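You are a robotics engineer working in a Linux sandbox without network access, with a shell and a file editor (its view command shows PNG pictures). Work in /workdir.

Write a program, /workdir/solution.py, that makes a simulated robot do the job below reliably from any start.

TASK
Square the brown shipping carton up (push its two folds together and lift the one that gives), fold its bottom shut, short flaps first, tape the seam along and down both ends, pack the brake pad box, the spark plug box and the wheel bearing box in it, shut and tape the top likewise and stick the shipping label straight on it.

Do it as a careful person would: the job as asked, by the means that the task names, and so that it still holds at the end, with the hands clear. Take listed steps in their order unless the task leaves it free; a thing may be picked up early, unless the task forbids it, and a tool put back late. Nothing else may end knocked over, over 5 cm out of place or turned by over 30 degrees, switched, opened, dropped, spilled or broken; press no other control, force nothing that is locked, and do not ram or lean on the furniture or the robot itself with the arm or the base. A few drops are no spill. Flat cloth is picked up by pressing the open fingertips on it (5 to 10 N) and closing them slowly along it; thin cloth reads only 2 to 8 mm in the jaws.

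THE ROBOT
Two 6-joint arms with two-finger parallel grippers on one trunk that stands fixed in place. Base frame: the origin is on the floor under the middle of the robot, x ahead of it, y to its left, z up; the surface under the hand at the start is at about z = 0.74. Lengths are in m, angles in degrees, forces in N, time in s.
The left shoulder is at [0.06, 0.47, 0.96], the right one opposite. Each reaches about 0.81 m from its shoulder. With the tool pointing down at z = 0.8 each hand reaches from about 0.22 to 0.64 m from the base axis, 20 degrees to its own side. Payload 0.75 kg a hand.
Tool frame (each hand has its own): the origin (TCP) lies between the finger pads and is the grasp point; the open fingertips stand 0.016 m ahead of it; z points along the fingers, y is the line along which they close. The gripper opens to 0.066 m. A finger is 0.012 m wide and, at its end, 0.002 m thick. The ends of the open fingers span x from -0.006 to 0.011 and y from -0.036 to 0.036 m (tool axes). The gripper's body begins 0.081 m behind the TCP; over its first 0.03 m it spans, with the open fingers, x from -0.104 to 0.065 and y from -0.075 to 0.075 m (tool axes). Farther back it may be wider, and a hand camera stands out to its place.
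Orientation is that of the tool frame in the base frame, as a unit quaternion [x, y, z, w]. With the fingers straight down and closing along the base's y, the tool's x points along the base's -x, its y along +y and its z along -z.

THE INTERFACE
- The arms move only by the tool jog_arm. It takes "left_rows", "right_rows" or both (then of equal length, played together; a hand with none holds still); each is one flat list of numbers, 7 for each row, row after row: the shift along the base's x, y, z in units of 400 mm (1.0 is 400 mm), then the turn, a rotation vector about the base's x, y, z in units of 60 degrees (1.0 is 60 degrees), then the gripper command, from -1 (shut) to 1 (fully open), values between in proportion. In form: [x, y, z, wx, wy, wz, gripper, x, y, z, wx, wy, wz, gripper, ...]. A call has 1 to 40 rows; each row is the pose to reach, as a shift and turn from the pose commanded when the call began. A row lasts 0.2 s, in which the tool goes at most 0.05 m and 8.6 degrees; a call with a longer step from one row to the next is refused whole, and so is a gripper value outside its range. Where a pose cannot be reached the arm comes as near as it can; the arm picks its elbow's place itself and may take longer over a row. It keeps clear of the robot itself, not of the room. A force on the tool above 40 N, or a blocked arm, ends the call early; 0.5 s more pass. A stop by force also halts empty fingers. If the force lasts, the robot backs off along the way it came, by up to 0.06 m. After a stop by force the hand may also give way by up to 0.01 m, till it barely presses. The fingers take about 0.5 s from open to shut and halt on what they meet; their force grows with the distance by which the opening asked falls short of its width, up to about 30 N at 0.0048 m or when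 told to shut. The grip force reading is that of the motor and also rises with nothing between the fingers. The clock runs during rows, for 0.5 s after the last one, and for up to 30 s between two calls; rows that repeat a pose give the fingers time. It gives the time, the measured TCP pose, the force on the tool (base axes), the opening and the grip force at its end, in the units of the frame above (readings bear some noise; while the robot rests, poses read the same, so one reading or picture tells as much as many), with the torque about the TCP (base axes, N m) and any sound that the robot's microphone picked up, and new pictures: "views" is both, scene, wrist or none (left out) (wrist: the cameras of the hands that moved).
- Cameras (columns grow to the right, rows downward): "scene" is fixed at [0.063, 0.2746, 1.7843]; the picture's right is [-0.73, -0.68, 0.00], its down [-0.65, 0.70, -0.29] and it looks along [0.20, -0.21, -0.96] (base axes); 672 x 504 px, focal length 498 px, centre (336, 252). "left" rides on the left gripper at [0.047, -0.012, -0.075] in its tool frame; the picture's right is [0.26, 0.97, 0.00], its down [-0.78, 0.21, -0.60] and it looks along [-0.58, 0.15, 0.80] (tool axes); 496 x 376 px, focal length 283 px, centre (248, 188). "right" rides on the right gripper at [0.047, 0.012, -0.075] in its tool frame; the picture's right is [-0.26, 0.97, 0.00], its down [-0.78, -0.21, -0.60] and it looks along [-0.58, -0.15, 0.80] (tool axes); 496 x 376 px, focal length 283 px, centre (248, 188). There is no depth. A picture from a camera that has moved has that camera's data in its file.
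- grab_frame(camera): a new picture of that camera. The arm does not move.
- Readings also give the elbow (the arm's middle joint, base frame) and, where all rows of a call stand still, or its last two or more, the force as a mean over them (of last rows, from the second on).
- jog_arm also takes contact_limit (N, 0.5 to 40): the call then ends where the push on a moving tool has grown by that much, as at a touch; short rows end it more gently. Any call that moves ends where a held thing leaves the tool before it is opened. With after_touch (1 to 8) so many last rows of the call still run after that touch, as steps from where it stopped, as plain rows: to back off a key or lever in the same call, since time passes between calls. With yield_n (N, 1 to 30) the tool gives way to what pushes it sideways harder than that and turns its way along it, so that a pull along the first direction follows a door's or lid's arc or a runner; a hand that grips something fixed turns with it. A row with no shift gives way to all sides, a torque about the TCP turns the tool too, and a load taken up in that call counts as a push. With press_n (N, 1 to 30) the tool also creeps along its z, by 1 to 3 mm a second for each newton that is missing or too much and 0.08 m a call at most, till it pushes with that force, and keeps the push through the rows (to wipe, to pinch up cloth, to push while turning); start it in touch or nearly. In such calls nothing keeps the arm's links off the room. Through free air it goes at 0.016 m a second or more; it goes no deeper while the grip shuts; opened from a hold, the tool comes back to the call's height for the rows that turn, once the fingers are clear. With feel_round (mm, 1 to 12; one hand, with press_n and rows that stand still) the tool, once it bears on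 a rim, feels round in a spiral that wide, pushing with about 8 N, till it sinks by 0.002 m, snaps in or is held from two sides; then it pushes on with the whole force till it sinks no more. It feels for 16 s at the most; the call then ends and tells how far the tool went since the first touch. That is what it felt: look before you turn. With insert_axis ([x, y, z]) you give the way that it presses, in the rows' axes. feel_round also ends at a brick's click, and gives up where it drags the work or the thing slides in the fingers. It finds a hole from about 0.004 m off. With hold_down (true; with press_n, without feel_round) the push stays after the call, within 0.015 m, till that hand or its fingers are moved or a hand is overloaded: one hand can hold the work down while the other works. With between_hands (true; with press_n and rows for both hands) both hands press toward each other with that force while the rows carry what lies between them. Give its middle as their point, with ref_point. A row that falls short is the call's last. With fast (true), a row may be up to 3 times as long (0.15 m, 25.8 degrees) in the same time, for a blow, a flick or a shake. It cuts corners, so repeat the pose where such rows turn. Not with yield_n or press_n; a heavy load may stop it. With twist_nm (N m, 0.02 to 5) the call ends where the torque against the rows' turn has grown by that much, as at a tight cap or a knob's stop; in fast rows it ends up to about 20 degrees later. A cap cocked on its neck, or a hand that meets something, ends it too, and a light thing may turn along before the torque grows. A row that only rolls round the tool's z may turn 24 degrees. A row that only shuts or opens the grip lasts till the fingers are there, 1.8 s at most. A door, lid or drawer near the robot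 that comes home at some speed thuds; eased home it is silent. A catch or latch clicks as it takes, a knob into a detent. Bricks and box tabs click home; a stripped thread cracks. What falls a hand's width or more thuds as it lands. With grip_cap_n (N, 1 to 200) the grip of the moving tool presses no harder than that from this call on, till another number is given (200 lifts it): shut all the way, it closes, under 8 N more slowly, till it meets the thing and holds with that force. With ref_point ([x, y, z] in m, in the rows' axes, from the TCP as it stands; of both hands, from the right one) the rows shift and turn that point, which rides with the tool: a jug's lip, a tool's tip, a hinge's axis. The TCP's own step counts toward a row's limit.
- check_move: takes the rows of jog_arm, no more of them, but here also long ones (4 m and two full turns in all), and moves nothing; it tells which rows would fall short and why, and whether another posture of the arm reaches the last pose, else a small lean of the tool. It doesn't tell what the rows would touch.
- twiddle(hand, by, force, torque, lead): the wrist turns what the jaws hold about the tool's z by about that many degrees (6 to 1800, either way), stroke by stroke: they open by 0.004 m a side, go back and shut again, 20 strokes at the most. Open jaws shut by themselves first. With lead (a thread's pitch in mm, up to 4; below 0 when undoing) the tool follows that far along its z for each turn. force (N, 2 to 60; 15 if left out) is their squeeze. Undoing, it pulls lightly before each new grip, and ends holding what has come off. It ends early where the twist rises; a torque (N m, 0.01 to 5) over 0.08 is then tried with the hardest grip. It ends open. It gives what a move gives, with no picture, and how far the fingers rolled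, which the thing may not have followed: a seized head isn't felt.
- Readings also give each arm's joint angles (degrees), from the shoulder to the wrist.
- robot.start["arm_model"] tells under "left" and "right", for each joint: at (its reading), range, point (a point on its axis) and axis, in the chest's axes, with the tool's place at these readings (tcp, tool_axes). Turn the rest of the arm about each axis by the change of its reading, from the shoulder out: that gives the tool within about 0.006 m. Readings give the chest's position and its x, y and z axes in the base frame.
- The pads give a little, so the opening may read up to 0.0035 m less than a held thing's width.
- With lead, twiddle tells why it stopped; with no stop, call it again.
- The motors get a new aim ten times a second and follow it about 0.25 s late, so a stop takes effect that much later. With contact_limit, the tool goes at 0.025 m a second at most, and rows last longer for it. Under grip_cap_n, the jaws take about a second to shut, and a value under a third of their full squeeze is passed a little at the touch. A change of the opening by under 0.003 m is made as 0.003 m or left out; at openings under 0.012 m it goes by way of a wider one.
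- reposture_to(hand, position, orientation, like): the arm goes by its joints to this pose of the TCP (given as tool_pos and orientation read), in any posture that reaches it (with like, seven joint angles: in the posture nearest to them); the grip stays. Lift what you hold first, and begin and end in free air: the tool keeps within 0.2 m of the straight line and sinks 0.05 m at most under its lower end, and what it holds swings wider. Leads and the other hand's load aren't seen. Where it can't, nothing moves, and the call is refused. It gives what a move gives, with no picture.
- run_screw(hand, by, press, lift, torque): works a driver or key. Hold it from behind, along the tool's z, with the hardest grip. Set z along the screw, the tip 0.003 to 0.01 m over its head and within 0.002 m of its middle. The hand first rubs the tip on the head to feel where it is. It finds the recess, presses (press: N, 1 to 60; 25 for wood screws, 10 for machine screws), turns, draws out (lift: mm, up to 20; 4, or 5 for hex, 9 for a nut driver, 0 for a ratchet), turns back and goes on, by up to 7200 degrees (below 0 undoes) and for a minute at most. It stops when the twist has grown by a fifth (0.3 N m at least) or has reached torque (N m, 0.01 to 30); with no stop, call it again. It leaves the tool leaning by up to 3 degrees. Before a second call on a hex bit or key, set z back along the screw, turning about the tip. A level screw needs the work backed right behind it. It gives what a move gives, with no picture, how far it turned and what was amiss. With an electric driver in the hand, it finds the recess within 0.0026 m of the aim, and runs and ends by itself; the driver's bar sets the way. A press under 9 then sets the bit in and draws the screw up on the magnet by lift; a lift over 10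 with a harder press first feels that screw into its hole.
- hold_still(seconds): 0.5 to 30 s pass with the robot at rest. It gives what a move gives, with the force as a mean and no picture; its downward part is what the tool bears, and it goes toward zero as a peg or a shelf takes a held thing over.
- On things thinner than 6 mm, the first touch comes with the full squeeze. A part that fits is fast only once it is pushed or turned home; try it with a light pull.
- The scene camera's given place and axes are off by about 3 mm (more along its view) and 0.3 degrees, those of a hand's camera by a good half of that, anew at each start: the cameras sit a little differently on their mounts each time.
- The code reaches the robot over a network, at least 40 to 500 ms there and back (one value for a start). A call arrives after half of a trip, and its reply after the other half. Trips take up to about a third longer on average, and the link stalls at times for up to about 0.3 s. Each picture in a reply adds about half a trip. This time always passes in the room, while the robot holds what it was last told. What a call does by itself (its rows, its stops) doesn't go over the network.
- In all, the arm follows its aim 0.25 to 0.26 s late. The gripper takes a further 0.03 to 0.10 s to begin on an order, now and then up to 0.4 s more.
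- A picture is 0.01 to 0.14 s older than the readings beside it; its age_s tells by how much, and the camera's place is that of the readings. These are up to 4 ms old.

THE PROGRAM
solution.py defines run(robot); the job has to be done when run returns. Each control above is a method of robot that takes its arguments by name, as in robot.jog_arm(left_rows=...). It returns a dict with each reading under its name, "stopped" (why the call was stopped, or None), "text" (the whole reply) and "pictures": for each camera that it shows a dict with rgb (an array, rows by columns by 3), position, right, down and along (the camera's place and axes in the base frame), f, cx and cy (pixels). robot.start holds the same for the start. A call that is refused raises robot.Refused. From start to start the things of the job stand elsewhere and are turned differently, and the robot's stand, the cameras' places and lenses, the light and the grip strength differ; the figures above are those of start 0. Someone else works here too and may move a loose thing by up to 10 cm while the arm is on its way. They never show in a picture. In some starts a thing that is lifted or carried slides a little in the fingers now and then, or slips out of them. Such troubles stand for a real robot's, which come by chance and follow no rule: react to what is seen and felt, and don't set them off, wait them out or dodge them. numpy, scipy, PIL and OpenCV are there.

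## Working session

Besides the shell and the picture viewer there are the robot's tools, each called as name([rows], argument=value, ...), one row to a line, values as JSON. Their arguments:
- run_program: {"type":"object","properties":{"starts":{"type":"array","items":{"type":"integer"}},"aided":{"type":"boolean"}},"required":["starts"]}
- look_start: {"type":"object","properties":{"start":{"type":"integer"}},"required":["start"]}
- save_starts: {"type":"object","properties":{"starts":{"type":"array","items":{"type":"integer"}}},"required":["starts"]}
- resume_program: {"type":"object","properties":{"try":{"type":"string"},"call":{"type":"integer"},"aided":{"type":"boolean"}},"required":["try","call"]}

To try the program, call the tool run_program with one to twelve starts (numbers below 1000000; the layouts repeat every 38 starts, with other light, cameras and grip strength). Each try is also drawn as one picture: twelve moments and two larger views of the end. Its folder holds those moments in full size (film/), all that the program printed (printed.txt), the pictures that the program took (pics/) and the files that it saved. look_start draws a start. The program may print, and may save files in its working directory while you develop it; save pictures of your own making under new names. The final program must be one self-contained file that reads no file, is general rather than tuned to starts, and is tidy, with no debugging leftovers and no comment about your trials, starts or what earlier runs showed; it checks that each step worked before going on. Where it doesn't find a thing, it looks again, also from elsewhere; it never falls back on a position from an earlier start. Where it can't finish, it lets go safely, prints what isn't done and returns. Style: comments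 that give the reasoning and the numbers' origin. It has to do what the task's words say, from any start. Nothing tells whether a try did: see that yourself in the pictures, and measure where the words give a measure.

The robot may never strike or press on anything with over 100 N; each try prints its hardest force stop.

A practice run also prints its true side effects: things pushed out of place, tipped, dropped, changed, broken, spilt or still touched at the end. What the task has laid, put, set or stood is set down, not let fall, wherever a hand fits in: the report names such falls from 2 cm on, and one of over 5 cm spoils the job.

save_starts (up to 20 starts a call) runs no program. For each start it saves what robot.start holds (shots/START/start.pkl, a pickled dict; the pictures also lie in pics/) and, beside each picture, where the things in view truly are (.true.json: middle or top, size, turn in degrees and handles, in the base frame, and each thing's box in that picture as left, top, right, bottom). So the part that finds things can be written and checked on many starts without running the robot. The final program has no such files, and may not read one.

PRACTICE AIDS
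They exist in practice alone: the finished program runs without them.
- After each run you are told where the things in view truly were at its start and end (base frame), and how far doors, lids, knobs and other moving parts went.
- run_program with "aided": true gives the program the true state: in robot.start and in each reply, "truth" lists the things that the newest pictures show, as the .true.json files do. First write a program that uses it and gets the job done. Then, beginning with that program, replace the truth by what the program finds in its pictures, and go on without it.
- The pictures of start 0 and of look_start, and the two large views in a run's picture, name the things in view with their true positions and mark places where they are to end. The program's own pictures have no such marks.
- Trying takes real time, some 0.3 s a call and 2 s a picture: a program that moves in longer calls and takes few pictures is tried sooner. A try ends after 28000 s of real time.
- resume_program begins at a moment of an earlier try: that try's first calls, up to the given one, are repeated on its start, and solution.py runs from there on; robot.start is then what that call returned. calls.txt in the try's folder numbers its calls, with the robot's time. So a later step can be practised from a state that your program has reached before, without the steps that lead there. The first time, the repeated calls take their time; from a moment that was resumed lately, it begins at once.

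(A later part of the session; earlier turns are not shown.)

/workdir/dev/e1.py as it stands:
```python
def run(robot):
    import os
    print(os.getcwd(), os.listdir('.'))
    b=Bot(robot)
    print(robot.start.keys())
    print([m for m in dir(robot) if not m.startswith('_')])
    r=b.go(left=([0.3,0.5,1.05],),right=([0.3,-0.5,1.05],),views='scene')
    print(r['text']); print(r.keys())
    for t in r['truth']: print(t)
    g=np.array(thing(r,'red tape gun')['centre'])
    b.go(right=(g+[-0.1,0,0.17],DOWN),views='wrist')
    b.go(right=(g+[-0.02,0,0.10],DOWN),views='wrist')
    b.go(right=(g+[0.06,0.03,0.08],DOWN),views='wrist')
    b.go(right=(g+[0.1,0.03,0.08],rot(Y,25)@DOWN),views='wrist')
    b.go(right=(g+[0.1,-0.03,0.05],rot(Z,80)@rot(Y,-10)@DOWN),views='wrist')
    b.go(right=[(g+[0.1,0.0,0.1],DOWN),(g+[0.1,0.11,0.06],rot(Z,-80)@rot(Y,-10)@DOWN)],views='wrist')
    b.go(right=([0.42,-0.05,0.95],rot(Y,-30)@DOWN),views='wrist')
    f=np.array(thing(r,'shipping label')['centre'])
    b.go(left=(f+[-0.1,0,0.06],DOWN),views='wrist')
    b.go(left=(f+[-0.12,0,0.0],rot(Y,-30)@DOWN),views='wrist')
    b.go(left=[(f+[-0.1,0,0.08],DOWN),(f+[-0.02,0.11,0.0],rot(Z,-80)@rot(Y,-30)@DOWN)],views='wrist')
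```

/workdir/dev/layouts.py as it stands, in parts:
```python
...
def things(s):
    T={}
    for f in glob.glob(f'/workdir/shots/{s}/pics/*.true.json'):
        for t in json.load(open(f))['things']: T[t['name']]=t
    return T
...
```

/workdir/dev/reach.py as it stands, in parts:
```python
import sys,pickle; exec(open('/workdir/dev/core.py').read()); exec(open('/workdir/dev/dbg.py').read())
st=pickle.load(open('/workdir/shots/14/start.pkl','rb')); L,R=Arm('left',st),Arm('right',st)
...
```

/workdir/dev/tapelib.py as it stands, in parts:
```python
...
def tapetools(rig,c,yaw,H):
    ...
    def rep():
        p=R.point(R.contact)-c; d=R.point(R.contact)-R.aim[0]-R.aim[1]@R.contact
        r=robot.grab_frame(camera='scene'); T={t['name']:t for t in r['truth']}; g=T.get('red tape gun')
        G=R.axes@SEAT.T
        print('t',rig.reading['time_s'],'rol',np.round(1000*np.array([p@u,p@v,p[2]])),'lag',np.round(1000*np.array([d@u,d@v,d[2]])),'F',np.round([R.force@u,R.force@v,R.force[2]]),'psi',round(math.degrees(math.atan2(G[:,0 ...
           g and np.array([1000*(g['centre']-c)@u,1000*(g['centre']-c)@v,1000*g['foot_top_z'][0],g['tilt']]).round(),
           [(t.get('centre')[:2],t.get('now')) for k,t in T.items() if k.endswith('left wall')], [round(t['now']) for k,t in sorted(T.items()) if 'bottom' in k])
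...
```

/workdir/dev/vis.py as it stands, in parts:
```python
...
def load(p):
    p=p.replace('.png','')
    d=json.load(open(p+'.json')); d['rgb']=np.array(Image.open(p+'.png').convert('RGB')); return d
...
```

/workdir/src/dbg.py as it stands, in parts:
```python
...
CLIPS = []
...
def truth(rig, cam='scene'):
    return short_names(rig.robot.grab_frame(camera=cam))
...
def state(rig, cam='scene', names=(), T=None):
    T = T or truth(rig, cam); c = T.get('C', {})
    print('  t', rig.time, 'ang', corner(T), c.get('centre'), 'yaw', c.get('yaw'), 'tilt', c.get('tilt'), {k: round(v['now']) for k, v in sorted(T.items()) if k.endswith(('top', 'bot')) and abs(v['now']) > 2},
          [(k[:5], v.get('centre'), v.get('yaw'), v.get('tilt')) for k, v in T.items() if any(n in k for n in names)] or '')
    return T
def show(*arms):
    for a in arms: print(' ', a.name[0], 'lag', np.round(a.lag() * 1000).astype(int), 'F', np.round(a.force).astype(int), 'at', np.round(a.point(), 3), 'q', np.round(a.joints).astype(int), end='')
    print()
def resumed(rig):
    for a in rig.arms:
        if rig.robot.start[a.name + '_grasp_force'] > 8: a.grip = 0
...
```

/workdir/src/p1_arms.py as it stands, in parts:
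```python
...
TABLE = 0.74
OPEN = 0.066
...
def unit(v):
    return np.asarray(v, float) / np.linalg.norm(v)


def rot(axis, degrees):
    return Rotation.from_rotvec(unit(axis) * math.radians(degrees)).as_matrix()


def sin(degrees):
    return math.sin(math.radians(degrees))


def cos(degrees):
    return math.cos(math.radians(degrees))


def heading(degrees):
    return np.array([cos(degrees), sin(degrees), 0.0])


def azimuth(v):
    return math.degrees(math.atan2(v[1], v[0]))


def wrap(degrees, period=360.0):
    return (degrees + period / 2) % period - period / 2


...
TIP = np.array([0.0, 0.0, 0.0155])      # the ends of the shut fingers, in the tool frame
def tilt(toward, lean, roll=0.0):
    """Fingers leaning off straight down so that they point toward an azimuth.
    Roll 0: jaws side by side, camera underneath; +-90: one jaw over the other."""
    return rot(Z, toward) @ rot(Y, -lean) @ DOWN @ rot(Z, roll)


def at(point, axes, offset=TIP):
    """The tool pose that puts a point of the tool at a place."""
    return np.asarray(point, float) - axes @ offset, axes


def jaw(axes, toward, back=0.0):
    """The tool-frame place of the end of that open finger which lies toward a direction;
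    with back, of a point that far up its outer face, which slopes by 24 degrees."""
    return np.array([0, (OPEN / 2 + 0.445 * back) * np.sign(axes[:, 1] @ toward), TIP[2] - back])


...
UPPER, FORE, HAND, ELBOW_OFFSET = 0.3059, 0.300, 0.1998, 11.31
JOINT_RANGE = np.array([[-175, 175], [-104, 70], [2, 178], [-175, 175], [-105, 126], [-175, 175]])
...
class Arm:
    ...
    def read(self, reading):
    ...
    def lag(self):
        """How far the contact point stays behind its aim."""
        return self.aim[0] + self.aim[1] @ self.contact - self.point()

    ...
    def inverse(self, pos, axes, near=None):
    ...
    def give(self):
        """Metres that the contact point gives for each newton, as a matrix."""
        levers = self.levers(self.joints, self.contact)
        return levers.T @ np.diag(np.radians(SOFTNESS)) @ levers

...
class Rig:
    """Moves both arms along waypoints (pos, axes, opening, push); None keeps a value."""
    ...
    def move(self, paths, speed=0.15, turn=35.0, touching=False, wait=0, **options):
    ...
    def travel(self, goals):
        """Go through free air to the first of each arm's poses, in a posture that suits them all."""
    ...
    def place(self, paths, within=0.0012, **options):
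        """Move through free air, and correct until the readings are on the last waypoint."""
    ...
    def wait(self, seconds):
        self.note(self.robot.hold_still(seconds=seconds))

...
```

```bash
cd /workdir
cat > src/p2_things.py <<'E'


# ------------------------------------------------------------------ the things

# The carton, measured in pictures: half the distances between its hinges, the height of its
# walls, the depth of its flaps and the thickness of its board.
HALF_LONG, HALF_WIDE, WALL, FLAP, BOARD = 0.120, 0.085, 0.101, 0.086, 0.004
# Heights of the long flaps' hinges while it stands on its open top flaps, and on its shut bottom.
BOTTOM_UP, UPRIGHT = TABLE + FLAP + WALL + 0.0005, TABLE + WALL + 0.002
FLOOR = TABLE + 2 * BOARD
BOXES = {'brake pad box': (0.082, 0.052, 0.030), 'spark plug box': (0.088, 0.044, 0.024),
         'wheel bearing box': (0.054, 0.054, 0.024)}
LABEL, FEEDER = (0.114, 0.076), (0.118, 0.120, 0.075)
# The tape gun lies on its side plate. Its frame: x from the handle to the head, z up.
GUN_MIDDLE = TABLE + 0.029
GUN_GRIP, GUN_ROLLER, GUN_WEIGHT = np.array([-0.042, -0.017, -0.002]), np.array([0.1415, -0.0485, 0]), 3.3
ROLLER_RADIUS = 0.012


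class Spot:
    """Where a thing stands: its middle and the azimuth of its length. Called with distances
    along it and across it and a height, it gives that point."""

    def __init__(self, centre, yaw):
        self.centre, self.yaw = np.array([centre[0], centre[1], 0.0]), yaw
        self.u, self.v = heading(yaw), heading(yaw + 90)

    def __call__(self, along, across, height):
        return self.centre + along * self.u + across * self.v + height * Z

    def __repr__(self):  # DEBUG
        return f'({self.centre[0]:.4f},{self.centre[1]:.4f},{self.yaw:.1f})'  # DEBUG

    def toward(self, other, share):
        return Spot(self.centre + share * (other.centre - self.centre), self.yaw + share * (other.yaw - self.yaw))

    def facing(self, yaw, period=180):
        """The same place, named by that one of its equal turns which is nearest to yaw."""
        return Spot(self.centre, yaw + wrap(self.yaw - yaw, period))


def on_flap(carton, out, hinge, angle, radius, gap=BOARD):
    """A point just outside the flap on the side toward out, and the flap's normal there.
    The angle counts inward from upright. The short flaps hinge one board lower."""
    short = abs(out @ carton.u) > 0.5
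    normal = sin(angle) * Z + cos(angle) * out
    point = carton(0, 0, hinge - BOARD * short) + (HALF_LONG if short else HALF_WIDE) * out
    return point + radius * (cos(angle) * Z - sin(angle) * out) + gap * normal, normal


def corners(x, y, z):
    return np.array(np.meshgrid(x, y, z)).reshape(3, -1).T


def hand_shape(opening):
    """Points on the hand, in the tool frame: the tapering fingers, their rail, the motor and
    the two lumps beside it."""
    fingers = [corners([-0.006 - 0.25 * b, 0.002, 0.009 + 0.25 * b], np.outer([-1, 1], [opening / 2, opening / 2 + 0.003 + 0.42 * b]),
                       [TIP[2] - b]) for b in np.linspace(0, 0.07, 6)]
    return np.vstack(fingers + [corners([-0.025, 0, 0.025], np.linspace(-0.075, 0.075, 7), [-0.081, -0.106]),
                                corners([-0.104, -0.082, -0.06], [-0.021, 0.021], [-0.105, -0.135]),
                                corners([0.037, 0.062], [-0.025, 0, 0.025], [-0.065, -0.088]),
                                corners([-0.03, 0.03], [-0.03, 0.03], [-0.14, -0.18, -0.22])])


class Block:
    """A box-shaped obstacle."""

    def __init__(self, spot, length, width, top, foot=TABLE):
        self.middle = spot(0, 0, (top + foot) / 2)
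        self.axes = np.c_[spot.u, spot.v, Z]
        self.half = np.array([length, width, top - foot]) / 2

    def distance(self, points):
        """From the nearest of these points; below zero inside."""
        beyond = np.abs((points - self.middle) @ self.axes) - self.half
        return (np.linalg.norm(np.maximum(beyond, 0), axis=-1) + np.minimum(beyond.max(axis=-1), 0)).min()
E
cat > src/p4_job.py <<'E'


# ------------------------------------------------------------------ the job

# Here both arms reach every step of the work, and the carton stays clear of the robot's platform.
WORK = Spot((0.35, 0.005), -21)


class Job:
    def __init__(self, robot):
        self.rig = Rig(robot)
        self.left, self.right = self.arms = self.rig.arms
        self.eyes = Eyes(self.rig)
        self.carton = None

    def both(self, poses, steps, **options):
        """Move both hands through poses(*step), which gives a waypoint for each."""
        way = [poses(*step) for step in steps]
        self.rig.move({arm: [w[arm] for w in way] for arm in way[0]}, **{'touching': True, 'turn': 20, 'speed': 0.05, **options})

    def rise(self, height, *arms):
        self.rig.move({arm: (np.r_[arm.aim[0][:2], max(arm.aim[0][2], height)], None, None, np.zeros(3))
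                       for arm in arms or self.arms})

    def aside(self, arm, height):
        """A pose from which the hand hides nothing of the carton from the scene camera."""
        return np.array([0.30, 0.36 * arm.side, height]), tilt(-30 * arm.side, 10), OPEN

    def find_carton(self, hinge, near):
        self.carton = self.eyes.carton(hinge, near)
        return self.carton

    # -------------------------------------------------------------- flaps

    def fold_short_flaps(self, hinge):
        """Both at once, so that the pushes cancel. A level push would shear the carton, whose
        corners are softer than the flaps' creases, so the fold is begun from above: the sloping
        back of a finger slides down the flap's edge. A crease springs back by 44 degrees, so the
        flaps are held well below level, or the long flaps would jam on them."""
        carton, rig = self.carton, self.rig

        def hands(angle, lean, back, radius, newtons, gap=BOARD):
            poses = {}
            for arm in self.arms:
                out = -arm.side * carton.u
                point, normal = on_flap(carton, out, hinge, angle, radius, gap)
                slant = np.interp(np.linalg.norm((carton(0, 0, 0) + 0.16 * out - arm.shoulder)[:2]), [0.5, 0.6], [0, 14])
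                axes = rot(carton.u, -arm.side * slant) @ tilt(azimuth(-out), lean, -90 * arm.side)
                push = -newtons * (unit(out + Z) if back else normal)
                poses[arm] = (*at(point, axes, jaw(axes, -out, back)), OPEN, push)
            return poses

        plough = [(0, -12, 0.010, FLAP, 0), (5, -12, 0.014, FLAP, 3), (15, -12, 0.020, FLAP, 3), (25, -12, 0.025, FLAP, 3)]
        press = [(36, -12, 0, 0.056, 3), (45, -5, 0, 0.054, 3), (55, 0, 0, 0.054, 3), (72, 4, 0, 0.054, 3),
                 (90, 8, 0, 0.054, 3), (106, 10, 0, 0.054, 3), (122, 12, 0, 0.054, 3), (140, 14, 0, 0.054, 3)]
        start = hands(0, -12, 0.01, FLAP, 0, 0.014)
        rig.travel({arm: [(start[arm][0] + 0.04 * Z, start[arm][1], OPEN)] + [hands(*s)[arm] for s in press] for arm in self.arms})
        rig.place(start, speed=0.08)
        self.both(hands, plough, speed=0.025)
        self.check('plough')  # DEBUG
        self.both(hands, press[:5])
        self.check('level')  # DEBUG
        self.both(hands, press[5:])
        self.check('deep')  # DEBUG
        rig.wait(20)
        self.both(hands, [(*s[:4], 0) for s in press[:2:-1]], speed=0.08)
        self.rise(hinge + FLAP + 0.05)
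        self.check('short done')  # DEBUG

    def fold_long_flaps(self, hinge):
        """Both at once with the shut fingertips, and held shut long enough for the creases to set.
        They spring back to about 50 degrees, from where one hand can press both down."""
        carton, rig = self.carton, self.rig
        extra = {arm: np.zeros(3) for arm in self.arms}

        def hands(angle, radius, share=1.0, gap=BOARD):
            poses = {}
            for arm in self.arms:
                out = arm.side * carton.v
                point, normal = on_flap(carton, out, hinge, angle, radius, gap)
                axes = tilt(azimuth(-out) + 40 * (arm is self.left), np.interp(angle, [55, 82], [45, 50]))
                edge = TIP - 0.006 * np.clip(5 * axes[:, 0] @ normal, -1, 1) * X
                moment = 0.4 * min(angle / 44, 1)       # N m, as a crease resists
                poses[arm] = (*at(point, axes, edge), 0.0, share * (extra[arm] - moment / radius * normal))
            return poses

        steps = [(10, 0.070), (20, 0.070), (30, 0.069), (42, 0.068), (55, 0.066), (70, 0.064), (82, 0.062), (90, 0.060)]
        rig.travel({arm: [hands(0, 0.125, 0, 0.03)[arm]] + [hands(*s)[arm] for s in steps] for arm in self.arms})
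        rig.place(hands(0, 0.070, 0, 0.016), speed=0.08)
        self.both(hands, [(0, 0.070)], speed=0.02)
        for step in steps:
            self.both(hands, [step], speed=0.03 if step[0] < 60 else 0.05)
            self.check(step)  # DEBUG
            for arm in self.arms:       # creases differ: add the push that the hand's lag shows to be missing
                extra[arm] += 0.6 * np.linalg.solve(arm.give() + 0.001 * np.eye(3), arm.lag())
        rig.wait(20)
        self.both(hands, [(80, 0.06, 0.6), (65, 0.06, 0.25), (50, 0.06, 0), (30, 0.06, 0), (30, 0.075, 0, 0.03)])
        self.rise(hinge + FLAP + 0.05)
        self.check('long done')  # DEBUG

    # -------------------------------------------------------------- turning the carton

    def turn_to_work(self):
        """The hands reach the long flaps and the seam only when the seam points away from the robot."""
        rig, hand, start = self.rig, self.right, self.carton

        def pinch(carton, height, opening):
            return carton(0, -HALF_WIDE, BOTTOM_UP + height), tilt(carton.yaw + 180, 22), opening

        way = [pinch(start.toward(WORK, f), 0.0685, 0.0) for f in np.linspace(0, 1, 11)]
        rig.travel({self.left: self.aside(self.left, 1.08), hand: [pinch(start, 0.135, OPEN)] + way})
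        rig.place({hand: pinch(start, 0.0675, OPEN)}, speed=0.08)
        rig.grip(hand, 0)
        rig.move({hand: way}, turn=20, touching=True)
        rig.grip(hand, 0.04)
        self.rise(BOTTOM_UP + 0.135, hand)

    def turn_over(self):
        """Two quarter turns between the hands, with a new grip in between. The finger pads hold
        on the walls only while the hands are within about 12 degrees of square to them."""
        rig = self.rig

        def clamp(grip, height, angle, gap, newtons):
            poses = {}
            for arm in self.arms:
                out = arm.side * grip.v
                pitch = np.interp(angle, [-18, 20, 72, 162], [10, 0, -8, -13] if arm is self.left else [10, 5, 0, -6])
                axes = rot(grip.v, angle) @ tilt(azimuth(-out), 90) @ rot(Y, pitch)
                poses[arm] = (*at(grip(0, 0, TABLE + height) + (HALF_WIDE + BOARD + gap) * out, axes), OPEN, -newtons * out)
            return poses

        def quarter(start, before, end, after, angle):
            rig.place(clamp(start, before, angle, 0.02, 0))
            self.both(clamp, [(start, before, angle, 0, 0), (start, before, angle, 0, 9)], speed=0.03)
            # Following this height, the edge over which the carton tips stays 22 mm above the table.
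            self.both(clamp, [(start.toward(end, f), before * cos(90 * f) + after * sin(90 * f) + 0.022, angle - 90 * f, 0, 9)
                              for f in np.linspace(0, 1, 7)], speed=0.06, turn=25)
            self.both(clamp, [(end, after - 0.008, angle - 90, 0, 9), (end, after - 0.008, angle - 90, 0, 0),
                              (end, after, angle - 90, 0.02, 0)], speed=0.03)
            self.check('quarter')  # DEBUG

        def along(spot, by):
            return Spot(spot(by, 0, 0), spot.yaw)

        start, midway = along(self.carton, 0.015), Spot(WORK(-0.025, 0, 0), WORK.yaw + 6)
        end = Spot(WORK(-0.010, 0, 0), WORK.yaw)
        self.rise(BOTTOM_UP + 0.06)
        rig.travel({arm: [clamp(start, 0.235, 162, 0.03, 0)[arm]] + [clamp(start, 0.145, a, 0, 0)[arm] for a in range(162, -19, -15)]
                    for arm in self.arms})
        quarter(start, 0.145, midway, 0.139, 162)
        quarter(along(midway, 0.059), 0.139, end, 0.105, 72)
        rig.move(clamp(end, 0.25, -18, 0.025, 0))

    # -------------------------------------------------------------- tape

    def take_gun(self, gun):
        """The gun's weight turns it in the jaws till its handle rests on the hand's camera mount,
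        with the hand leaning 41 degrees to it; taken at 33 degrees, it hardly swings."""
        rig, hand = self.rig, self.right
        grip, axes = gun(*GUN_GRIP[:2], GUN_MIDDLE + GUN_GRIP[2]), tilt(gun.yaw, 33, 180)
        rig.travel({hand: [(grip + 0.15 * Z, axes, OPEN), (grip, axes)]})
        rig.place({hand: (grip + 0.035 * Z, axes)}, speed=0.1)
        rig.place({hand: (grip, axes)}, speed=0.05)
        rig.grip(hand, 0)
        hand.holding = True
        rig.move({hand: (grip + 0.1 * Z, axes, None, 3 * Z)}, speed=0.05, touching=True)
        hand.push = np.zeros(3)
        hand.contact = GUN_SEAT.T @ (GUN_ROLLER - GUN_GRIP)
        hand.load, hand.load_at = GUN_WEIGHT, GUN_SEAT.T @ (0.03 * X - GUN_GRIP)

    def return_gun(self, gun):
        rig, hand = self.rig, self.right
        grip, axes = gun(*GUN_GRIP[:2], GUN_MIDDLE + GUN_GRIP[2]), rot(Z, gun.yaw) @ GUN_SEAT
        rig.travel({hand: [(grip + 0.3 * Z, axes), (grip, axes)]})
        rig.move({hand: (grip + 0.03 * Z, axes)}, speed=0.1)
        hand.load, hand.contact, hand.holding = 0.0, TIP, False
        rig.move({hand: (grip - 0.003 * Z, axes)}, speed=0.02, touching=True)
        rig.grip(hand, OPEN)
        rig.move({hand: (grip + 0.15 * Z, axes)}, speed=0.1)

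    def tape_seam(self, hinge):
        """Up the far wall, along the seam and down the near wall, while the left hand holds the flaps
        down. The tape takes hold from about 5 N on a wall and 9 N on the springy top."""
        carton, rig, left, right = self.carton, self.rig, self.left, self.right
        top, end = hinge + BOARD, HALF_LONG + BOARD + ROLLER_RADIUS
        off = np.zeros(3)       # where the roller meets the carton, less where it was expected to

        def across(height, newtons=0):
            return (*at(carton(-0.03, 0, top + height), tilt(carton.yaw, 38), TIP + 0.004 * X), OPEN, -newtons * Z)

        def beside(height, newtons=0):
            return (*at(carton(-0.03, 0.058, top + height), tilt(carton.yaw - 50, 45), TIP + 0.004 * X), 0.0, -newtons * Z)

        def roller(along, height, rake, forward=0, down=0):
            """Rake: how far the handle leans ahead of the roller, from upright."""
            axes = np.c_[-Z, -carton.u, -carton.v] @ rot(Z, rake) @ GUN_SEAT
            axes = np.c_[-Z, np.cross(-carton.v, -Z), -carton.v] @ rot(Z, rake) @ GUN_SEAT
            return (*at(carton(along, 0, top + height) + off, axes, right.contact), None, forward * carton.u - down * Z)

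        def roll(*steps, speed=0.03, wait=0):
            rig.move({right: [roller(*s) for s in steps]}, speed=speed, turn=15, touching=True, wait=wait)
            self.check_gun(steps[-1], top)  # DEBUG

        def feel(direction):
            off[:] -= direction * (right.lag() @ direction)

        gun = self.eyes.gun()
        rig.travel({left: across(0.12)})
        self.take_gun(gun)
        rig.move({right: (np.r_[right.aim[0][:2], top + 0.15],)}, speed=0.1)
        rig.travel({right: [roller(end + 0.07, 0.01, 3), roller(0, 0, 20), roller(-end, -0.07, 56)]})
        rig.place({left: across(0.055)}, speed=0.1)
        rig.move({left: [across(0.035, 1), across(0, 12), across(0, 18)]}, speed=0.03, touching=True)
        rig.place({right: roller(end + 0.025, -0.048, 0)})
        self.check_gun('before', top)  # DEBUG
        roll((end, -0.048, 0), (end, -0.048, 0, -4), speed=0.02, wait=2)
        feel(carton.u)
        roll((end, -0.048, 0, -6), wait=2)
        roll((end, -0.02, 0, -6))
        roll((end, 0.013, 0, -6))
        off[:] -= carton.u * (off @ carton.u) / 2
        roll((end - 0.015, 0.015, 3, -3), (end - 0.025, 0.010, 5, -3, 8))
        roll((0.08, 0.008, 10, -3, 9))
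        feel(Z)
        roll((0.04, 0.008, 15, -3, 10))
        rig.move({left: [across(0), across(0.05)]}, speed=0.05)
        rig.move({left: [beside(0.05), beside(0.002)]}, speed=0.06)
        rig.move({left: beside(0, 16)}, touching=True)
        roll((-0.04, 0.008, 30, -1, 10))
        feel(Z)
        roll((-0.08, 0.008, 38, -1, 10), (0.02 - end, 0.008, 47, -1, 10))
        roll((0.01 - end, 0.008, 50, 0, 5), (-end, 0, 54, 1, 2))
        roll((-end, -0.012, 56, 6, 1))
        feel(carton.u)
        roll((-end, -0.03, 56, 8, 1))
        feel(carton.u)
        roll((-end, -0.05, 56, 8, 1))
        roll((-end, -0.07, 56, 8, 1))
        for rake in (48, 40, 30):
            roll((-end, -0.07, rake, 6, 1))
        roll((-end, -0.07, 30), (-end - 0.03, -0.06, 30))
        rig.move({right: roller(-end - 0.03, 0.03, 30)}, speed=0.06)
        rig.move({left: [beside(0), beside(0.08)]}, speed=0.06)
        rig.move({right: roller(-end, 0.06, 20)})
        rig.travel({left: self.aside(left, top + 0.14)})
        self.return_gun(gun)

    # -------------------------------------------------------------- packing

    def pack(self, name, along, side):
        """The hand's rail (0.15 m) only just fits across the carton (0.17 m). Leaning the hand
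        sideways puts the box down beside the middle, so that there is room for two rows."""
        rig = self.rig
        box = self.eyes.box(name)
        length, width, height = BOXES[name]
        arm = self.left if box.centre[1] > 0 else self.right
        out = azimuth(box.centre - arm.shoulder)
        grip, axes = box(0, 0, TABLE + 0.024), tilt(box.facing(out, 90 if length == width else 180).yaw, 0)
        rig.travel({arm: [(grip + 0.10 * Z, axes, OPEN), (grip, axes)]})
        rig.place({arm: (grip + 0.04 * Z, axes)})
        rig.place({arm: (grip, axes)}, speed=0.05)
        rig.grip(arm, 0, 12)
        print(name, arm.width)  # DEBUG
        arm.holding = True
        rig.move({arm: (grip + 0.22 * Z, axes)})
        carton = self.find_carton(UPRIGHT, self.carton)
        axes = rot(carton.u, side * 20) @ tilt(carton.yaw + 180 * (along > 0), 0)
        low = FLOOR + 0.024 * cos(20) + width / 2 * sin(20)

        def inside(across, height):
            return carton(along, side * across, height), axes

        rig.travel({arm: [inside(0.022, 0.985), inside(0.038, low)]})
        rig.place({arm: inside(0.022, 0.97)})
        for step in ((0.022, 0.9), (0.036, 0.86), (0.038, 0.82), (0.038, low - 0.005)):
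            rig.move({arm: inside(*step)}, speed=0.05, touching=True)
            show(arm)  # DEBUG
        self.check('down', arm.name, name)  # DEBUG
        arm.holding = False
        rig.grip(arm, OPEN)
        rig.move({arm: [inside(0.03, low + 0.025), inside(0.033, 0.86), inside(0.022, 0.9), inside(0.022, 0.985)]}, speed=0.08)
        rig.travel({arm: self.aside(arm, 1.0)})
        self.check('packed', 'scene', 'box')  # DEBUG


GUN_SEAT = tilt(0, 41, 180)
E
python - <<'E'
import re
p='/workdir/src/p4_job.py'; s=open(p).read()
s=s.replace("            axes = np.c_[-Z, -carton.u, -carton.v] @ rot(Z, rake) @ GUN_SEAT\n            axes = np.c_[-Z, np.cross(-carton.v, -Z), -carton.v] @","            axes = np.c_[-Z, carton.u, -carton.v] @")
s=s.replace("\n\nGUN_SEAT = tilt(0, 41, 180)\n","").replace("WORK = Spot((0.35, 0.005), -21)\n","WORK = Spot((0.35, 0.005), -21)\nGUN_SEAT = tilt(0, 41, 180)\n")
open(p,'w').write(s)
E
cat > src/dbg_eyes.py <<'E'

class TruthEyes:
    def __init__(self, rig): self.rig = rig; self.seen = {}
    def look(self, cam='scene'):
        T = truth(self.rig, cam); self.seen.update(T); return T
    def carton(self, hinge, near):
        T = self.look(); state(self.rig, T=T)
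        yaw = next(T[k]['yaw'] for k in ('C', 'inside') if k in T)
        for p, q in (('left wall', 'right wall'), ('C', 'back wall')):
            if p in T and q in T: c = (np.array(T[p]['centre']) + T[q]['centre']) / 2; break
        else: c = np.array(T['inside']['top'])
        s = Spot(c, yaw).facing(near.yaw); print('carton', s); return s
    def thing(self, name, turn=0):
        self.look(); t = self.seen[name]; return Spot(t['centre'], t['yaw'] + turn)
    def gun(self): return self.thing('red tape gun')
    def box(self, name): return self.thing(name)
    def label(self): return self.thing('shipping label', 90)
def _check(self, what, cam='scene', *names):
    print('--', what, end=' '); show(*self.arms); state(self.rig, cam, names)
def _check_gun(self, what, top):
    c, R = self.carton, self.right; T = truth(self.rig); g = T.get('red tape gun'); F = np.c_[c.u, c.v, Z]
    G = R.axes @ GUN_SEAT.T
    print('--', np.round(what, 3) if not isinstance(what, str) else what, 'rol', np.round(1000 * (R.point() - c(0, 0, top)) @ F), 'lag', np.round(1000 * R.lag() @ F), 'F', np.round(R.force @ F), 'psi', round(math.degrees(math.atan2(G[:, 0] @ c.u, -G[2, 0]))),
          g and np.round(1000 * (g['centre'] - (R.pos - G @ GUN_GRIP)) @ F), g and round(1000 * (g['centre'] - c.centre) @ c.v), [np.round(1000 * (T[k]['centre'] - c.centre) @ F)[:2] for k in ('left wall', 'right wall') if k in T][:1], ''.join(h[0] for h in self.rig.heard))
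    self.rig.heard.clear()
Job.check, Job.check_gun = _check, _check_gun
Eyes = TruthEyes
E
cat > src/mk.sh <<'E'
#!/bin/bash
# mk.sh main.py : debug build
cd /workdir/src; cat p1_arms.py dbg.py p2_things.py $(ls p3_*.py 2>/dev/null) p4_job.py dbg_eyes.py "$@" > ../solution.py; python -m py_compile ../solution.py
E
chmod +x src/mk.sh
cat > dev/mock.py <<'E'
"""offline kinematic check: load the debug build with an ideal rig"""
import sys, pickle, numpy as np, types, os, subprocess
sys.path.insert(0,'/workdir/dev')
src=''.join(open('/workdir/src/'+f).read() for f in ['p1_arms.py','dbg.py','p2_things.py']+sorted(f for f in os.listdir('/workdir/src') if f.startswith('p3_'))+['p4_job.py','dbg_eyes.py'])
open('/tmp/built.py','w').write(src); sys.path.insert(0,'/tmp')
import built as S
from built import *
from layouts import things
class FakeRobot:
    def __init__(s,n): s.start=pickle.load(open(f'/workdir/shots/{n}/start.pkl','rb'))
LOG=[]
def play(self,wanted,options):
    n=len(next(iter(wanted.values())))
    for i in range(n):
        for a,st in wanted.items():
            pos,axes,a.grip,a.push,a.slack,a.aim=st[i]; a.command=(pos,axes); a.pos,a.axes=a.aim; a.joints=a.inverse(a.pos,a.axes,a.joints); a.width=a.grip
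        LOG.append((self.stage,[(a.pos,a.axes,a.joints.copy(),a.grip,a.load) for a in self.arms]))
    self.time+=0.2*n+0.8; CLIPS.clear()
S.Rig.play=play; S.Rig.stage=''; S.Rig.wait=lambda s,t:setattr(s,'time',s.time+t)
S.Job.check=S.Job.check_gun=lambda *a:None; S.show=lambda *a:None
class FakeEyes:
    layout=14
    def __init__(s,rig): s.T=things(s.layout)
    def carton(s,hinge,near): return near
    def thing(s,n,turn=0): t=s.T[n]; return Spot(t['centre'],t['yaw']+turn)
    def gun(s): return s.thing('red tape gun') if 'red tape gun' in s.T else Spot((0.45,-0.33),10)
    def box(s,n): return s.thing(n)
    def label(s): return s.thing('shipping label',90)
S.Eyes=FakeEyes
def report(log=None):
    log=log or LOG; sh=[np.array([0.06,0.47,0.96]),np.array([0.06,-0.47,0.96])]
    for st in dict.fromkeys(l[0] for l in log):
        rows=[l[1] for l in log if l[0]==st]; out=f'{st:12s} n{len(rows):4d}'
        for k in (0,1):
            q=np.array([r[k][2] for r in rows]); room=np.minimum(q-JOINT_RANGE[:,0],JOINT_RANGE[:,1]-q); i,j=np.unravel_index(room.argmin(),room.shape)
            w=np.array([r[k][0]-HAND*r[k][1][:,2] for r in rows]); d=np.linalg.norm(w-sh[k],axis=1)
            plat=np.hypot(np.maximum(w[:,0]-0.16,0),np.maximum(w[:,2]-0.83,0))
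            out+=f' | {"LR"[k]} room {room.min():4.0f} (j{j} @{i}) reach {d.max():.3f} plat {plat.min():.3f}@{plat.argmin()} jump {np.abs(np.diff(q,axis=0)).max() if len(q)>1 else 0:.0f}'
        hh=[np.linalg.norm((r[0][0]+hand_shape(r[0][3])@r[0][1].T)[:,None]-(r[1][0]+hand_shape(r[1][3])@r[1][1].T)[None],axis=2).min() for r in rows[::2]]
        print(out,f'| hands {min(hh):.3f}@{2*int(np.argmin(hh))}')
E
cat > /tmp/t1.py <<'E'
import sys; sys.path.insert(0,'/workdir/dev')
from mock import *
j=Job(FakeRobot(14)); r=j.rig
def st(n,f,*a): r.stage=n; f(*a)
j.carton=Spot((0.38,0),-100); j.rise(1.07)
st('short',j.fold_short_flaps,BOTTOM_UP); st('yaw',j.turn_to_work); j.carton=WORK
st('long',j.fold_long_flaps,BOTTOM_UP); st('tape',j.tape_seam,BOTTOM_UP); st('flip',j.turn_over)
r.travel({a:j.aside(a,1.0) for a in j.arms})
st('yellow',j.pack,'spark plug box',-0.048,1); st('red',j.pack,'brake pad box',0,-1); st('blue',j.pack,'wheel bearing box',0.048,1)
st('short2',j.fold_short_flaps,UPRIGHT); st('long2',j.fold_long_flaps,UPRIGHT); st('tape2',j.tape_seam,UPRIGHT)
report(); print(r.time)
E
python /tmp/t1.py 2>&1 | tail -30
```

```text
spark plug box 0.0
brake pad box 0.0
wheel bearing box 0.0
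             n   1 | L room   33 (j4 @0) reach 0.479 plat 0.512@0 jump 0 | R room   14 (j4 @0) reach 0.596 plat 0.458@0 jump 0 | hands 0.302@0
short        n  59 | L room   18 (j4 @16) reach 0.577 plat 0.357@45 jump 8 | R room   14 (j4 @0) reach 0.591 plat 0.319@45 jump 6 | hands 0.056@32
yaw          n  62 | L room   25 (j4 @0) reach 0.570 plat 0.460@22 jump 4 | R room   18 (j4 @61) reach 0.572 plat 0.371@27 jump 6 | hands 0.071@0
long         n  70 | L room   44 (j4 @0) reach 0.440 plat 0.285@54 jump 8 | R room   21 (j4 @0) reach 0.567 plat 0.274@54 jump 9 | hands 0.034@54
tape         n 438 | L room   44 (j4 @361) reach 0.506 plat 0.277@141 jump 22 | R room   11 (j5 @91) reach 0.592 plat 0.135@424 jump 37 | hands 0.013@208
flip         n 192 | L room    9 (j5 @144) reach 0.442 plat 0.220@97 jump 7 | R room   -2 (j5 @55) reach 0.330 plat 0.075@151 jump 8 | hands 0.175@64
yellow       n 146 | L room   17 (j4 @112) reach 0.582 plat 0.188@92 jump 6 | R room   53 (j2 @0) reach 0.330 plat 0.383@0 jump 0 | hands 0.227@112
red          n 128 | L room   20 (j1 @82) reach 0.563 plat 0.192@22 jump 6 | R room   53 (j2 @0) reach 0.330 plat 0.383@0 jump 0 | hands 0.238@102
blue         n 137 | L room   53 (j2 @0) reach 0.330 plat 0.383@0 jump 0 | R room   19 (j1 @86) reach 0.564 plat 0.175@17 jump 7 | hands 0.247@106
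short2       n  76 | L room   23 (j5 @62) reach 0.509 plat 0.175@62 jump 5 | R room   15 (j1 @62) reach 0.585 plat 0.359@58 jump 6 | hands 0.048@48
long2        n  85 | L room   43 (j5 @0) reach 0.506 plat 0.217@69 jump 12 | R room   31 (j1 @0) reach 0.576 plat 0.202@69 jump 16 | hands 0.033@68
tape2        n 437 | L room   43 (j1 @135) reach 0.467 plat 0.194@135 jump 44 | R room   13 (j3 @423) reach 0.555 plat 0.135@423 jump 37 | hands 0.013@202
592.5999999999998
```

```bash
cd /workdir; cat >> /tmp/t1.py <<'E'
def dump(st,idx):
    rows=[l[1] for l in LOG if l[0]==st]
    for i in idx:
        r=rows[i]; print(st,i,*[f'{np.round(r[k][0],3)} {np.round(r[k][2]).astype(int)} w{np.round(r[k][0]-HAND*r[k][1][:,2],2)}' for k in (0,1)])
dump('flip',[0,20,40,50,55,60,80,110,140,151])
for st in ('tape','tape2'):
    rows=[l[1] for l in LOG if l[0]==st]
    for k in (0,1):
        q=np.array([r[k][2] for r in rows]); print(st,k,np.where(np.abs(np.diff(q,axis=0)).max(1)>14)[0])
dump('tape',[91,150,200,208,215,240,300,330,360,400,423]); dump('tape2',[202,290,300,330,360,400])
E
python /tmp/t1.py 2>&1 | tail -31
```

```text
flip 0 [0.3   0.36  1.072] [-24 -25 113  -1  82   6] w[0.27 0.38 1.27] [ 0.394 -0.355  0.94 ] [  24  -15  141  -33   17 -137] w[ 0.26 -0.38  1.09]
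flip 20 [0.391 0.168 0.995] [-18  19 100 -68  80 -29] w[0.45 0.34 1.08] [ 0.367 -0.277  0.984] [ 32 -21 146 -24  -1 -39] w[ 0.23 -0.37  1.09]
flip 40 [0.411 0.125 0.978] [-21  28  98 -82  79 -37] w[0.47 0.31 1.02] [ 0.338 -0.191  0.98 ] [ 38 -10 148 -28 -33  84] w[ 0.22 -0.34  1.04]
flip 50 [0.411 0.125 0.978] [-21  28  98 -82  79 -37] w[0.47 0.31 1.02] [ 0.323 -0.147  0.978] [ 41   0 146 -29 -49 146] w[ 0.23 -0.32  1.01]
flip 55 [0.411 0.125 0.978] [-21  28  98 -82  79 -37] w[0.47 0.31 1.02] [ 0.315 -0.126  0.977] [ 42   5 144 -30 -57 177] w[ 0.24 -0.31  1.  ]
flip 60 [0.406 0.111 0.888] [-23  39  99 -86  77 -25] w[0.46 0.3  0.93] [ 0.321 -0.112  0.887] [ 44  27 141 -24 -73 167] w[ 0.24 -0.29  0.91]
flip 80 [0.375 0.107 0.964] [ -26   26  113 -100   75   22] w[0.41 0.3  0.98] [ 0.312 -0.092  0.963] [ 46  14 140 -26 -65 128] w[ 0.24 -0.28  0.97]
flip 110 [0.409 0.1   0.878] [ -25   46  103 -106   83   78] w[0.43 0.3  0.87] [ 0.357 -0.102  0.879] [ 36  36 129 -40 -79  82] w[ 0.3  -0.3   0.88]
flip 140 [0.377 0.106 0.864] [-25  42 103 -90  78 163] w[0.44 0.29 0.9 ] [ 0.303 -0.088  0.864] [ 51  30 139 -15 -70 -15] w[ 0.22 -0.27  0.9 ]
flip 151 [0.384 0.125 0.848] [-22  44 103 -88  80 165] w[0.44 0.31 0.88] [ 0.295 -0.107  0.848] [ 50  33 142 -16 -76 -17] w[ 0.21 -0.29  0.88]
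tape 0 [212 213 214 215]
tape 1 [ 57  58  59  60  75  76  77 408 409 410 411 412 433 434 435 436]
tape2 0 [206 207 208 209]
tape2 1 [ 58  59  60  61  76  77  78 407 408 409 410 411 432 433 434 435]
tape 91 [0.316 0.018 1.066] [-71  14  78  31  65 -58] w[0.2  0.06 1.22] [ 0.394 -0.355  1.082] [  23  -21  114   -9   56 -164] w[ 0.29 -0.37  1.25]
tape 150 [0.316 0.018 0.946] [-71  19  94  40  47 -73] w[0.2  0.06 1.1 ] [ 0.517 -0.057  1.067] [ 34  26  65  34  51 -47] w[ 0.46 -0.2   1.2 ]
tape 200 [0.316 0.018 0.946] [-71  19  94  40  47 -73] w[0.2  0.06 1.1 ] [ 0.372 -0.001  1.125] [ 56   9  79   0  40 -20] w[ 0.29 -0.13  1.25]
tape 208 [0.316 0.018 0.996] [-71  16  89  36  54 -66] w[0.2  0.06 1.15] [ 0.372 -0.001  1.125] [ 56   9  79   0  40 -20] w[ 0.29 -0.13  1.25]
tape 215 [0.337 0.07  0.995] [-51   3 110 -23  25  30] w[0.28 0.2  1.14] [ 0.372 -0.001  1.125] [ 56   9  79   0  40 -20] w[ 0.29 -0.13  1.25]
tape 240 [0.34  0.078 0.945] [-48   7 116 -49  21  64] w[0.29 0.21 1.09] [0.296 0.028 1.118] [ 71   8  85 -28  40   4] w[ 0.19 -0.09  1.24]
tape 300 [0.34  0.078 0.945] [-48   7 116 -49  21  64] w[0.29 0.21 1.09] [0.124 0.094 1.014] [ 99  25  85 -69  57  44] w[-0.02 -0.01  1.11]
tape 330 [0.34  0.078 0.945] [-48   7 116 -49  21  64] w[0.29 0.21 1.09] [0.136 0.089 1.136] [ 95  17  69 -46  60  24] w[ 0.02 -0.03  1.25]
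tape 360 [0.302 0.345 1.069] [-25 -24 113  -3  80   8] w[0.27 0.37 1.26] [0.193 0.067 1.175] [ 85  12  67 -30  58  13] w[ 0.1  -0.06  1.3 ]
tape 400 [0.3   0.36  1.072] [-24 -25 113  -1  82   6] w[0.27 0.38 1.27] [ 0.389 -0.344  1.07 ] [  26  -26  123  -14   44 -155] w[ 0.26 -0.37  1.22]
tape 423 [0.3   0.36  1.072] [-24 -25 113  -1  82   6] w[0.27 0.38 1.27] [ 0.394 -0.355  0.768] [  24   23  147 -162   31   -5] w[ 0.26 -0.38  0.92]
tape2 202 [0.316 0.018 0.912] [-71  22  97  43  43 -78] w[0.2  0.06 1.07] [ 0.372 -0.001  1.04 ] [ 56  11  93   0  25 -19] w[ 0.29 -0.13  1.17]
tape2 290 [0.34  0.078 0.861] [-48  18 120 -94  16 111] w[0.29 0.21 1.  ] [0.109 0.1   0.916] [102  37  87 -80  59  57] w[-0.04 -0.    1.  ]
tape2 300 [0.34  0.078 0.861] [-48  18 120 -94  16 111] w[0.29 0.21 1.  ] [0.15  0.084 0.945] [ 94  26  95 -73  44  59] w[ 0.03 -0.03  1.05]
tape2 330 [0.34  0.078 0.907] [-48  12 118 -67  18  82] w[0.29 0.21 1.05] [0.136 0.089 1.052] [ 95  18  84 -54  50  38] w[ 0.02 -0.03  1.17]
tape2 360 [0.302 0.349 0.985] [-25 -22 127  -3  64   9] w[0.27 0.37 1.18] [0.193 0.067 1.09 ] [ 85  11  85 -38  44  25] w[ 0.1  -0.06  1.21]
tape2 400 [0.3   0.36  0.987] [-24 -23 127  -1  65   7] w[0.27 0.38 1.18] [ 0.394 -0.355  1.067] [  24  -25  123  -14   43 -159] w[ 0.26 -0.38  1.22]
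```

```bash
cd /workdir; python - <<'E'
p='/workdir/src/p4_job.py'; s=open(p).read()
s=s.replace("axes = rot(grip.v, angle) @ tilt","axes = rot(grip.v, angle + 7 * arm.side) @ tilt")
s=s.replace("""        def across(height, newtons=0):
            return (*at(carton(-0.03, 0, top + height)""","""        def across(height, newtons=0):
            return (*at(carton(-0.03 - height / 2, 0, top + height)""")
s=s.replace("""        roll((0.08, 0.008, 10, -3, 9))
        feel(Z)
        roll((0.04, 0.008, 15, -3, 10))
        rig.move({left: [across(0), across(0.05)]}, speed=0.05)
        rig.move({left: [beside(0.05), beside(0.002)]}, speed=0.06)
        rig.move({left: beside(0, 16)}, touching=True)
""","""        roll((0.085, 0.008, 8, -3, 9))
        feel(Z)
        roll((0.055, 0.008, 10, -3, 10))
        rig.move({left: [across(0), across(0.045)]}, speed=0.05)
        rig.move({left: [beside(0.045), beside(0.002)]}, speed=0.06)
        rig.move({left: beside(0, 16)}, touching=True)
""")
open(p,'w').write(s)
E
cat > /tmp/main.py <<'E'
@guarded
def run(robot):
    j=Job(robot); rig=j.rig; resumed(rig)
    j.find_carton(BOTTOM_UP,WORK); j.turn_over(); j.carton=WORK
    rig.travel({a:j.aside(a,1.0) for a in j.arms})
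    j.pack('spark plug box',-0.048,1); j.pack('brake pad box',0,-1); j.pack('wheel bearing box',0.048,1)
    j.find_carton(UPRIGHT,WORK)
E
src/mk.sh /tmp/main.py
```

```text
(no output)
```

resume_program(try="049_start14", call=238, aided=true)

```text
start 14: the program ran to its end; ended at 569 s after 81 calls; force stops 0; side effects: none; picture: runs/057_start14/film.png
truly, at the start (base frame, m): brown shipping carton middle [0.408, 0.105, 0.742], turned -90.0 degrees; brake pad box middle [0.298, 0.289, 0.755], turned -132.0 degrees; brown shipping carton inside top [0.363, 0.105, 0.828], turned -90.0 degrees; spark plug box middle [0.37, 0.435, 0.752], turned 118.0 degrees; wheel bearing box middle [0.273, -0.29, 0.752], turned -84.0 degrees; shipping label middle [0.493, 0.355, 0.815], turned -90.0 degrees; brown shipping carton back bottom flap middle [0.314, -0.065, 0.752], turned to 0.0 degrees (shut 90.0, open 0.0); label feeder middle [0.519, 0.355, 0.777], turned -90.0 degrees; brown shipping carton back wall middle [0.408, -0.065, 0.752], turned to 178.0 degrees (shut 90.0, open 0.0); brown shipping carton front bottom flap middle [0.314, 0.105, 0.742], turned to 0.0 degrees (shut 90.0, open 0.0); brown shipping carton left bottom flap middle [0.318, 0.14, 0.749], turned to 0.0 degrees (shut 90.0, open 0.0); brown shipping carton left wall middle [0.408, 0.14, 0.749], turned to 2.0 degrees (shut 90.0, open 0.0); brown shipping carton back top flap middle [0.502, -0.065, 0.752], turned to 0.0 degrees (shut 90.0, open 0.0); brown shipping carton front top flap middle [0.502, 0.105, 0.742], turned to 0.0 degrees (shut 90.0, open 0.0); brown shipping carton left top flap middle [0.498, 0.14, 0.749], turned to 0.0 degrees (shut 90.0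, open 0.0); red tape gun middle [0.432, -0.331, 0.769], turned 10.0 degrees
truly, at the end (base frame, m): brown shipping carton middle [0.33, -0.075, 0.792], turned 155.0 degrees; brake pad box middle [0.347, -0.036, 0.762], turned 153.0 degrees; brown shipping carton inside top [0.367, 0.003, 0.748], turned 155.0 degrees; spark plug box middle [0.337, 0.063, 0.759], turned 154.0 degrees; wheel bearing box middle [0.427, 0.025, 0.759], turned 65.0 degrees; shipping label middle [0.493, 0.355, 0.815], turned -90.0 degrees; red tape gun middle [0.433, -0.318, 0.769], turned 11.0 degrees; brown shipping carton front top flap middle [0.331, -0.074, 0.886], turned to 1.3 degrees (shut 90.0, open 0.0); brown shipping carton back top flap middle [0.398, 0.085, 0.886], turned to -0.9 degrees (shut 90.0, open 0.0); label feeder middle [0.519, 0.355, 0.777], turned -90.0 degrees; brown shipping carton right top flap middle [0.254, 0.056, 0.882], turned to -0.0 degrees (shut 90.0, open 0.0); brown shipping carton back wall middle [0.398, 0.085, 0.792], turned to 92.2 degrees (shut 90.0, open 0.0); brown shipping carton right wall middle [0.254, 0.056, 0.792], turned to 87.8 degrees (shut 90.0, open 0.0); brown shipping carton left top flap middle [0.474, -0.046, 0.882], turned to 1.3 degrees (shut 90.0, open 0.0); brown shipping carton right bottom flap middle [0.293, 0.039, 0.746], turned to 89.9 degrees (shut 90.0, open 0.0); brown shipping carton left wall middle [0.475, -0.047, 0.792], turned to 87.8 degrees (shut 90.0, open 0.0)
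truly, parts that move: brown shipping carton back bottom flap turns from 90 (shut) to 0 (open) degrees: 0 at the start, 0 to 90.3 on the way, 90.1 at the end; brown shipping carton back wall turns from 90 (shut) to 0 (open) degrees: 178 at the start, 92.2 to 178 on the way, 92.2 at the end; brown shipping carton front bottom flap turns from 90 (shut) to 0 (open) degrees: 0 at the start, 0 to 90.2 on the way, 90.2 at the end; brown shipping carton left bottom flap turns from 90 (shut) to 0 (open) degrees: 0 at the start, 0 to 90.1 on the way, 89.9 at the end; brown shipping carton left wall turns from 90 (shut) to 0 (open) degrees: 2 at the start, 2 to 87.8 on the way, 87.8 at the end; brown shipping carton back top flap turns from 90 (shut) to 0 (open) degrees: 0 at the start, -0.9 to 0.7 on the way, -0.9 at the end; brown shipping carton front top flap turns from 90 (shut) to 0 (open) degrees: 0 at the start, 0 to 5.3 on the way, 1.3 at the end; brown shipping carton left top flap turns from 90 (shut) to 0 (open) degrees: 0 at the start, 0 to 1.3 on the way, 1.3 at the end
```

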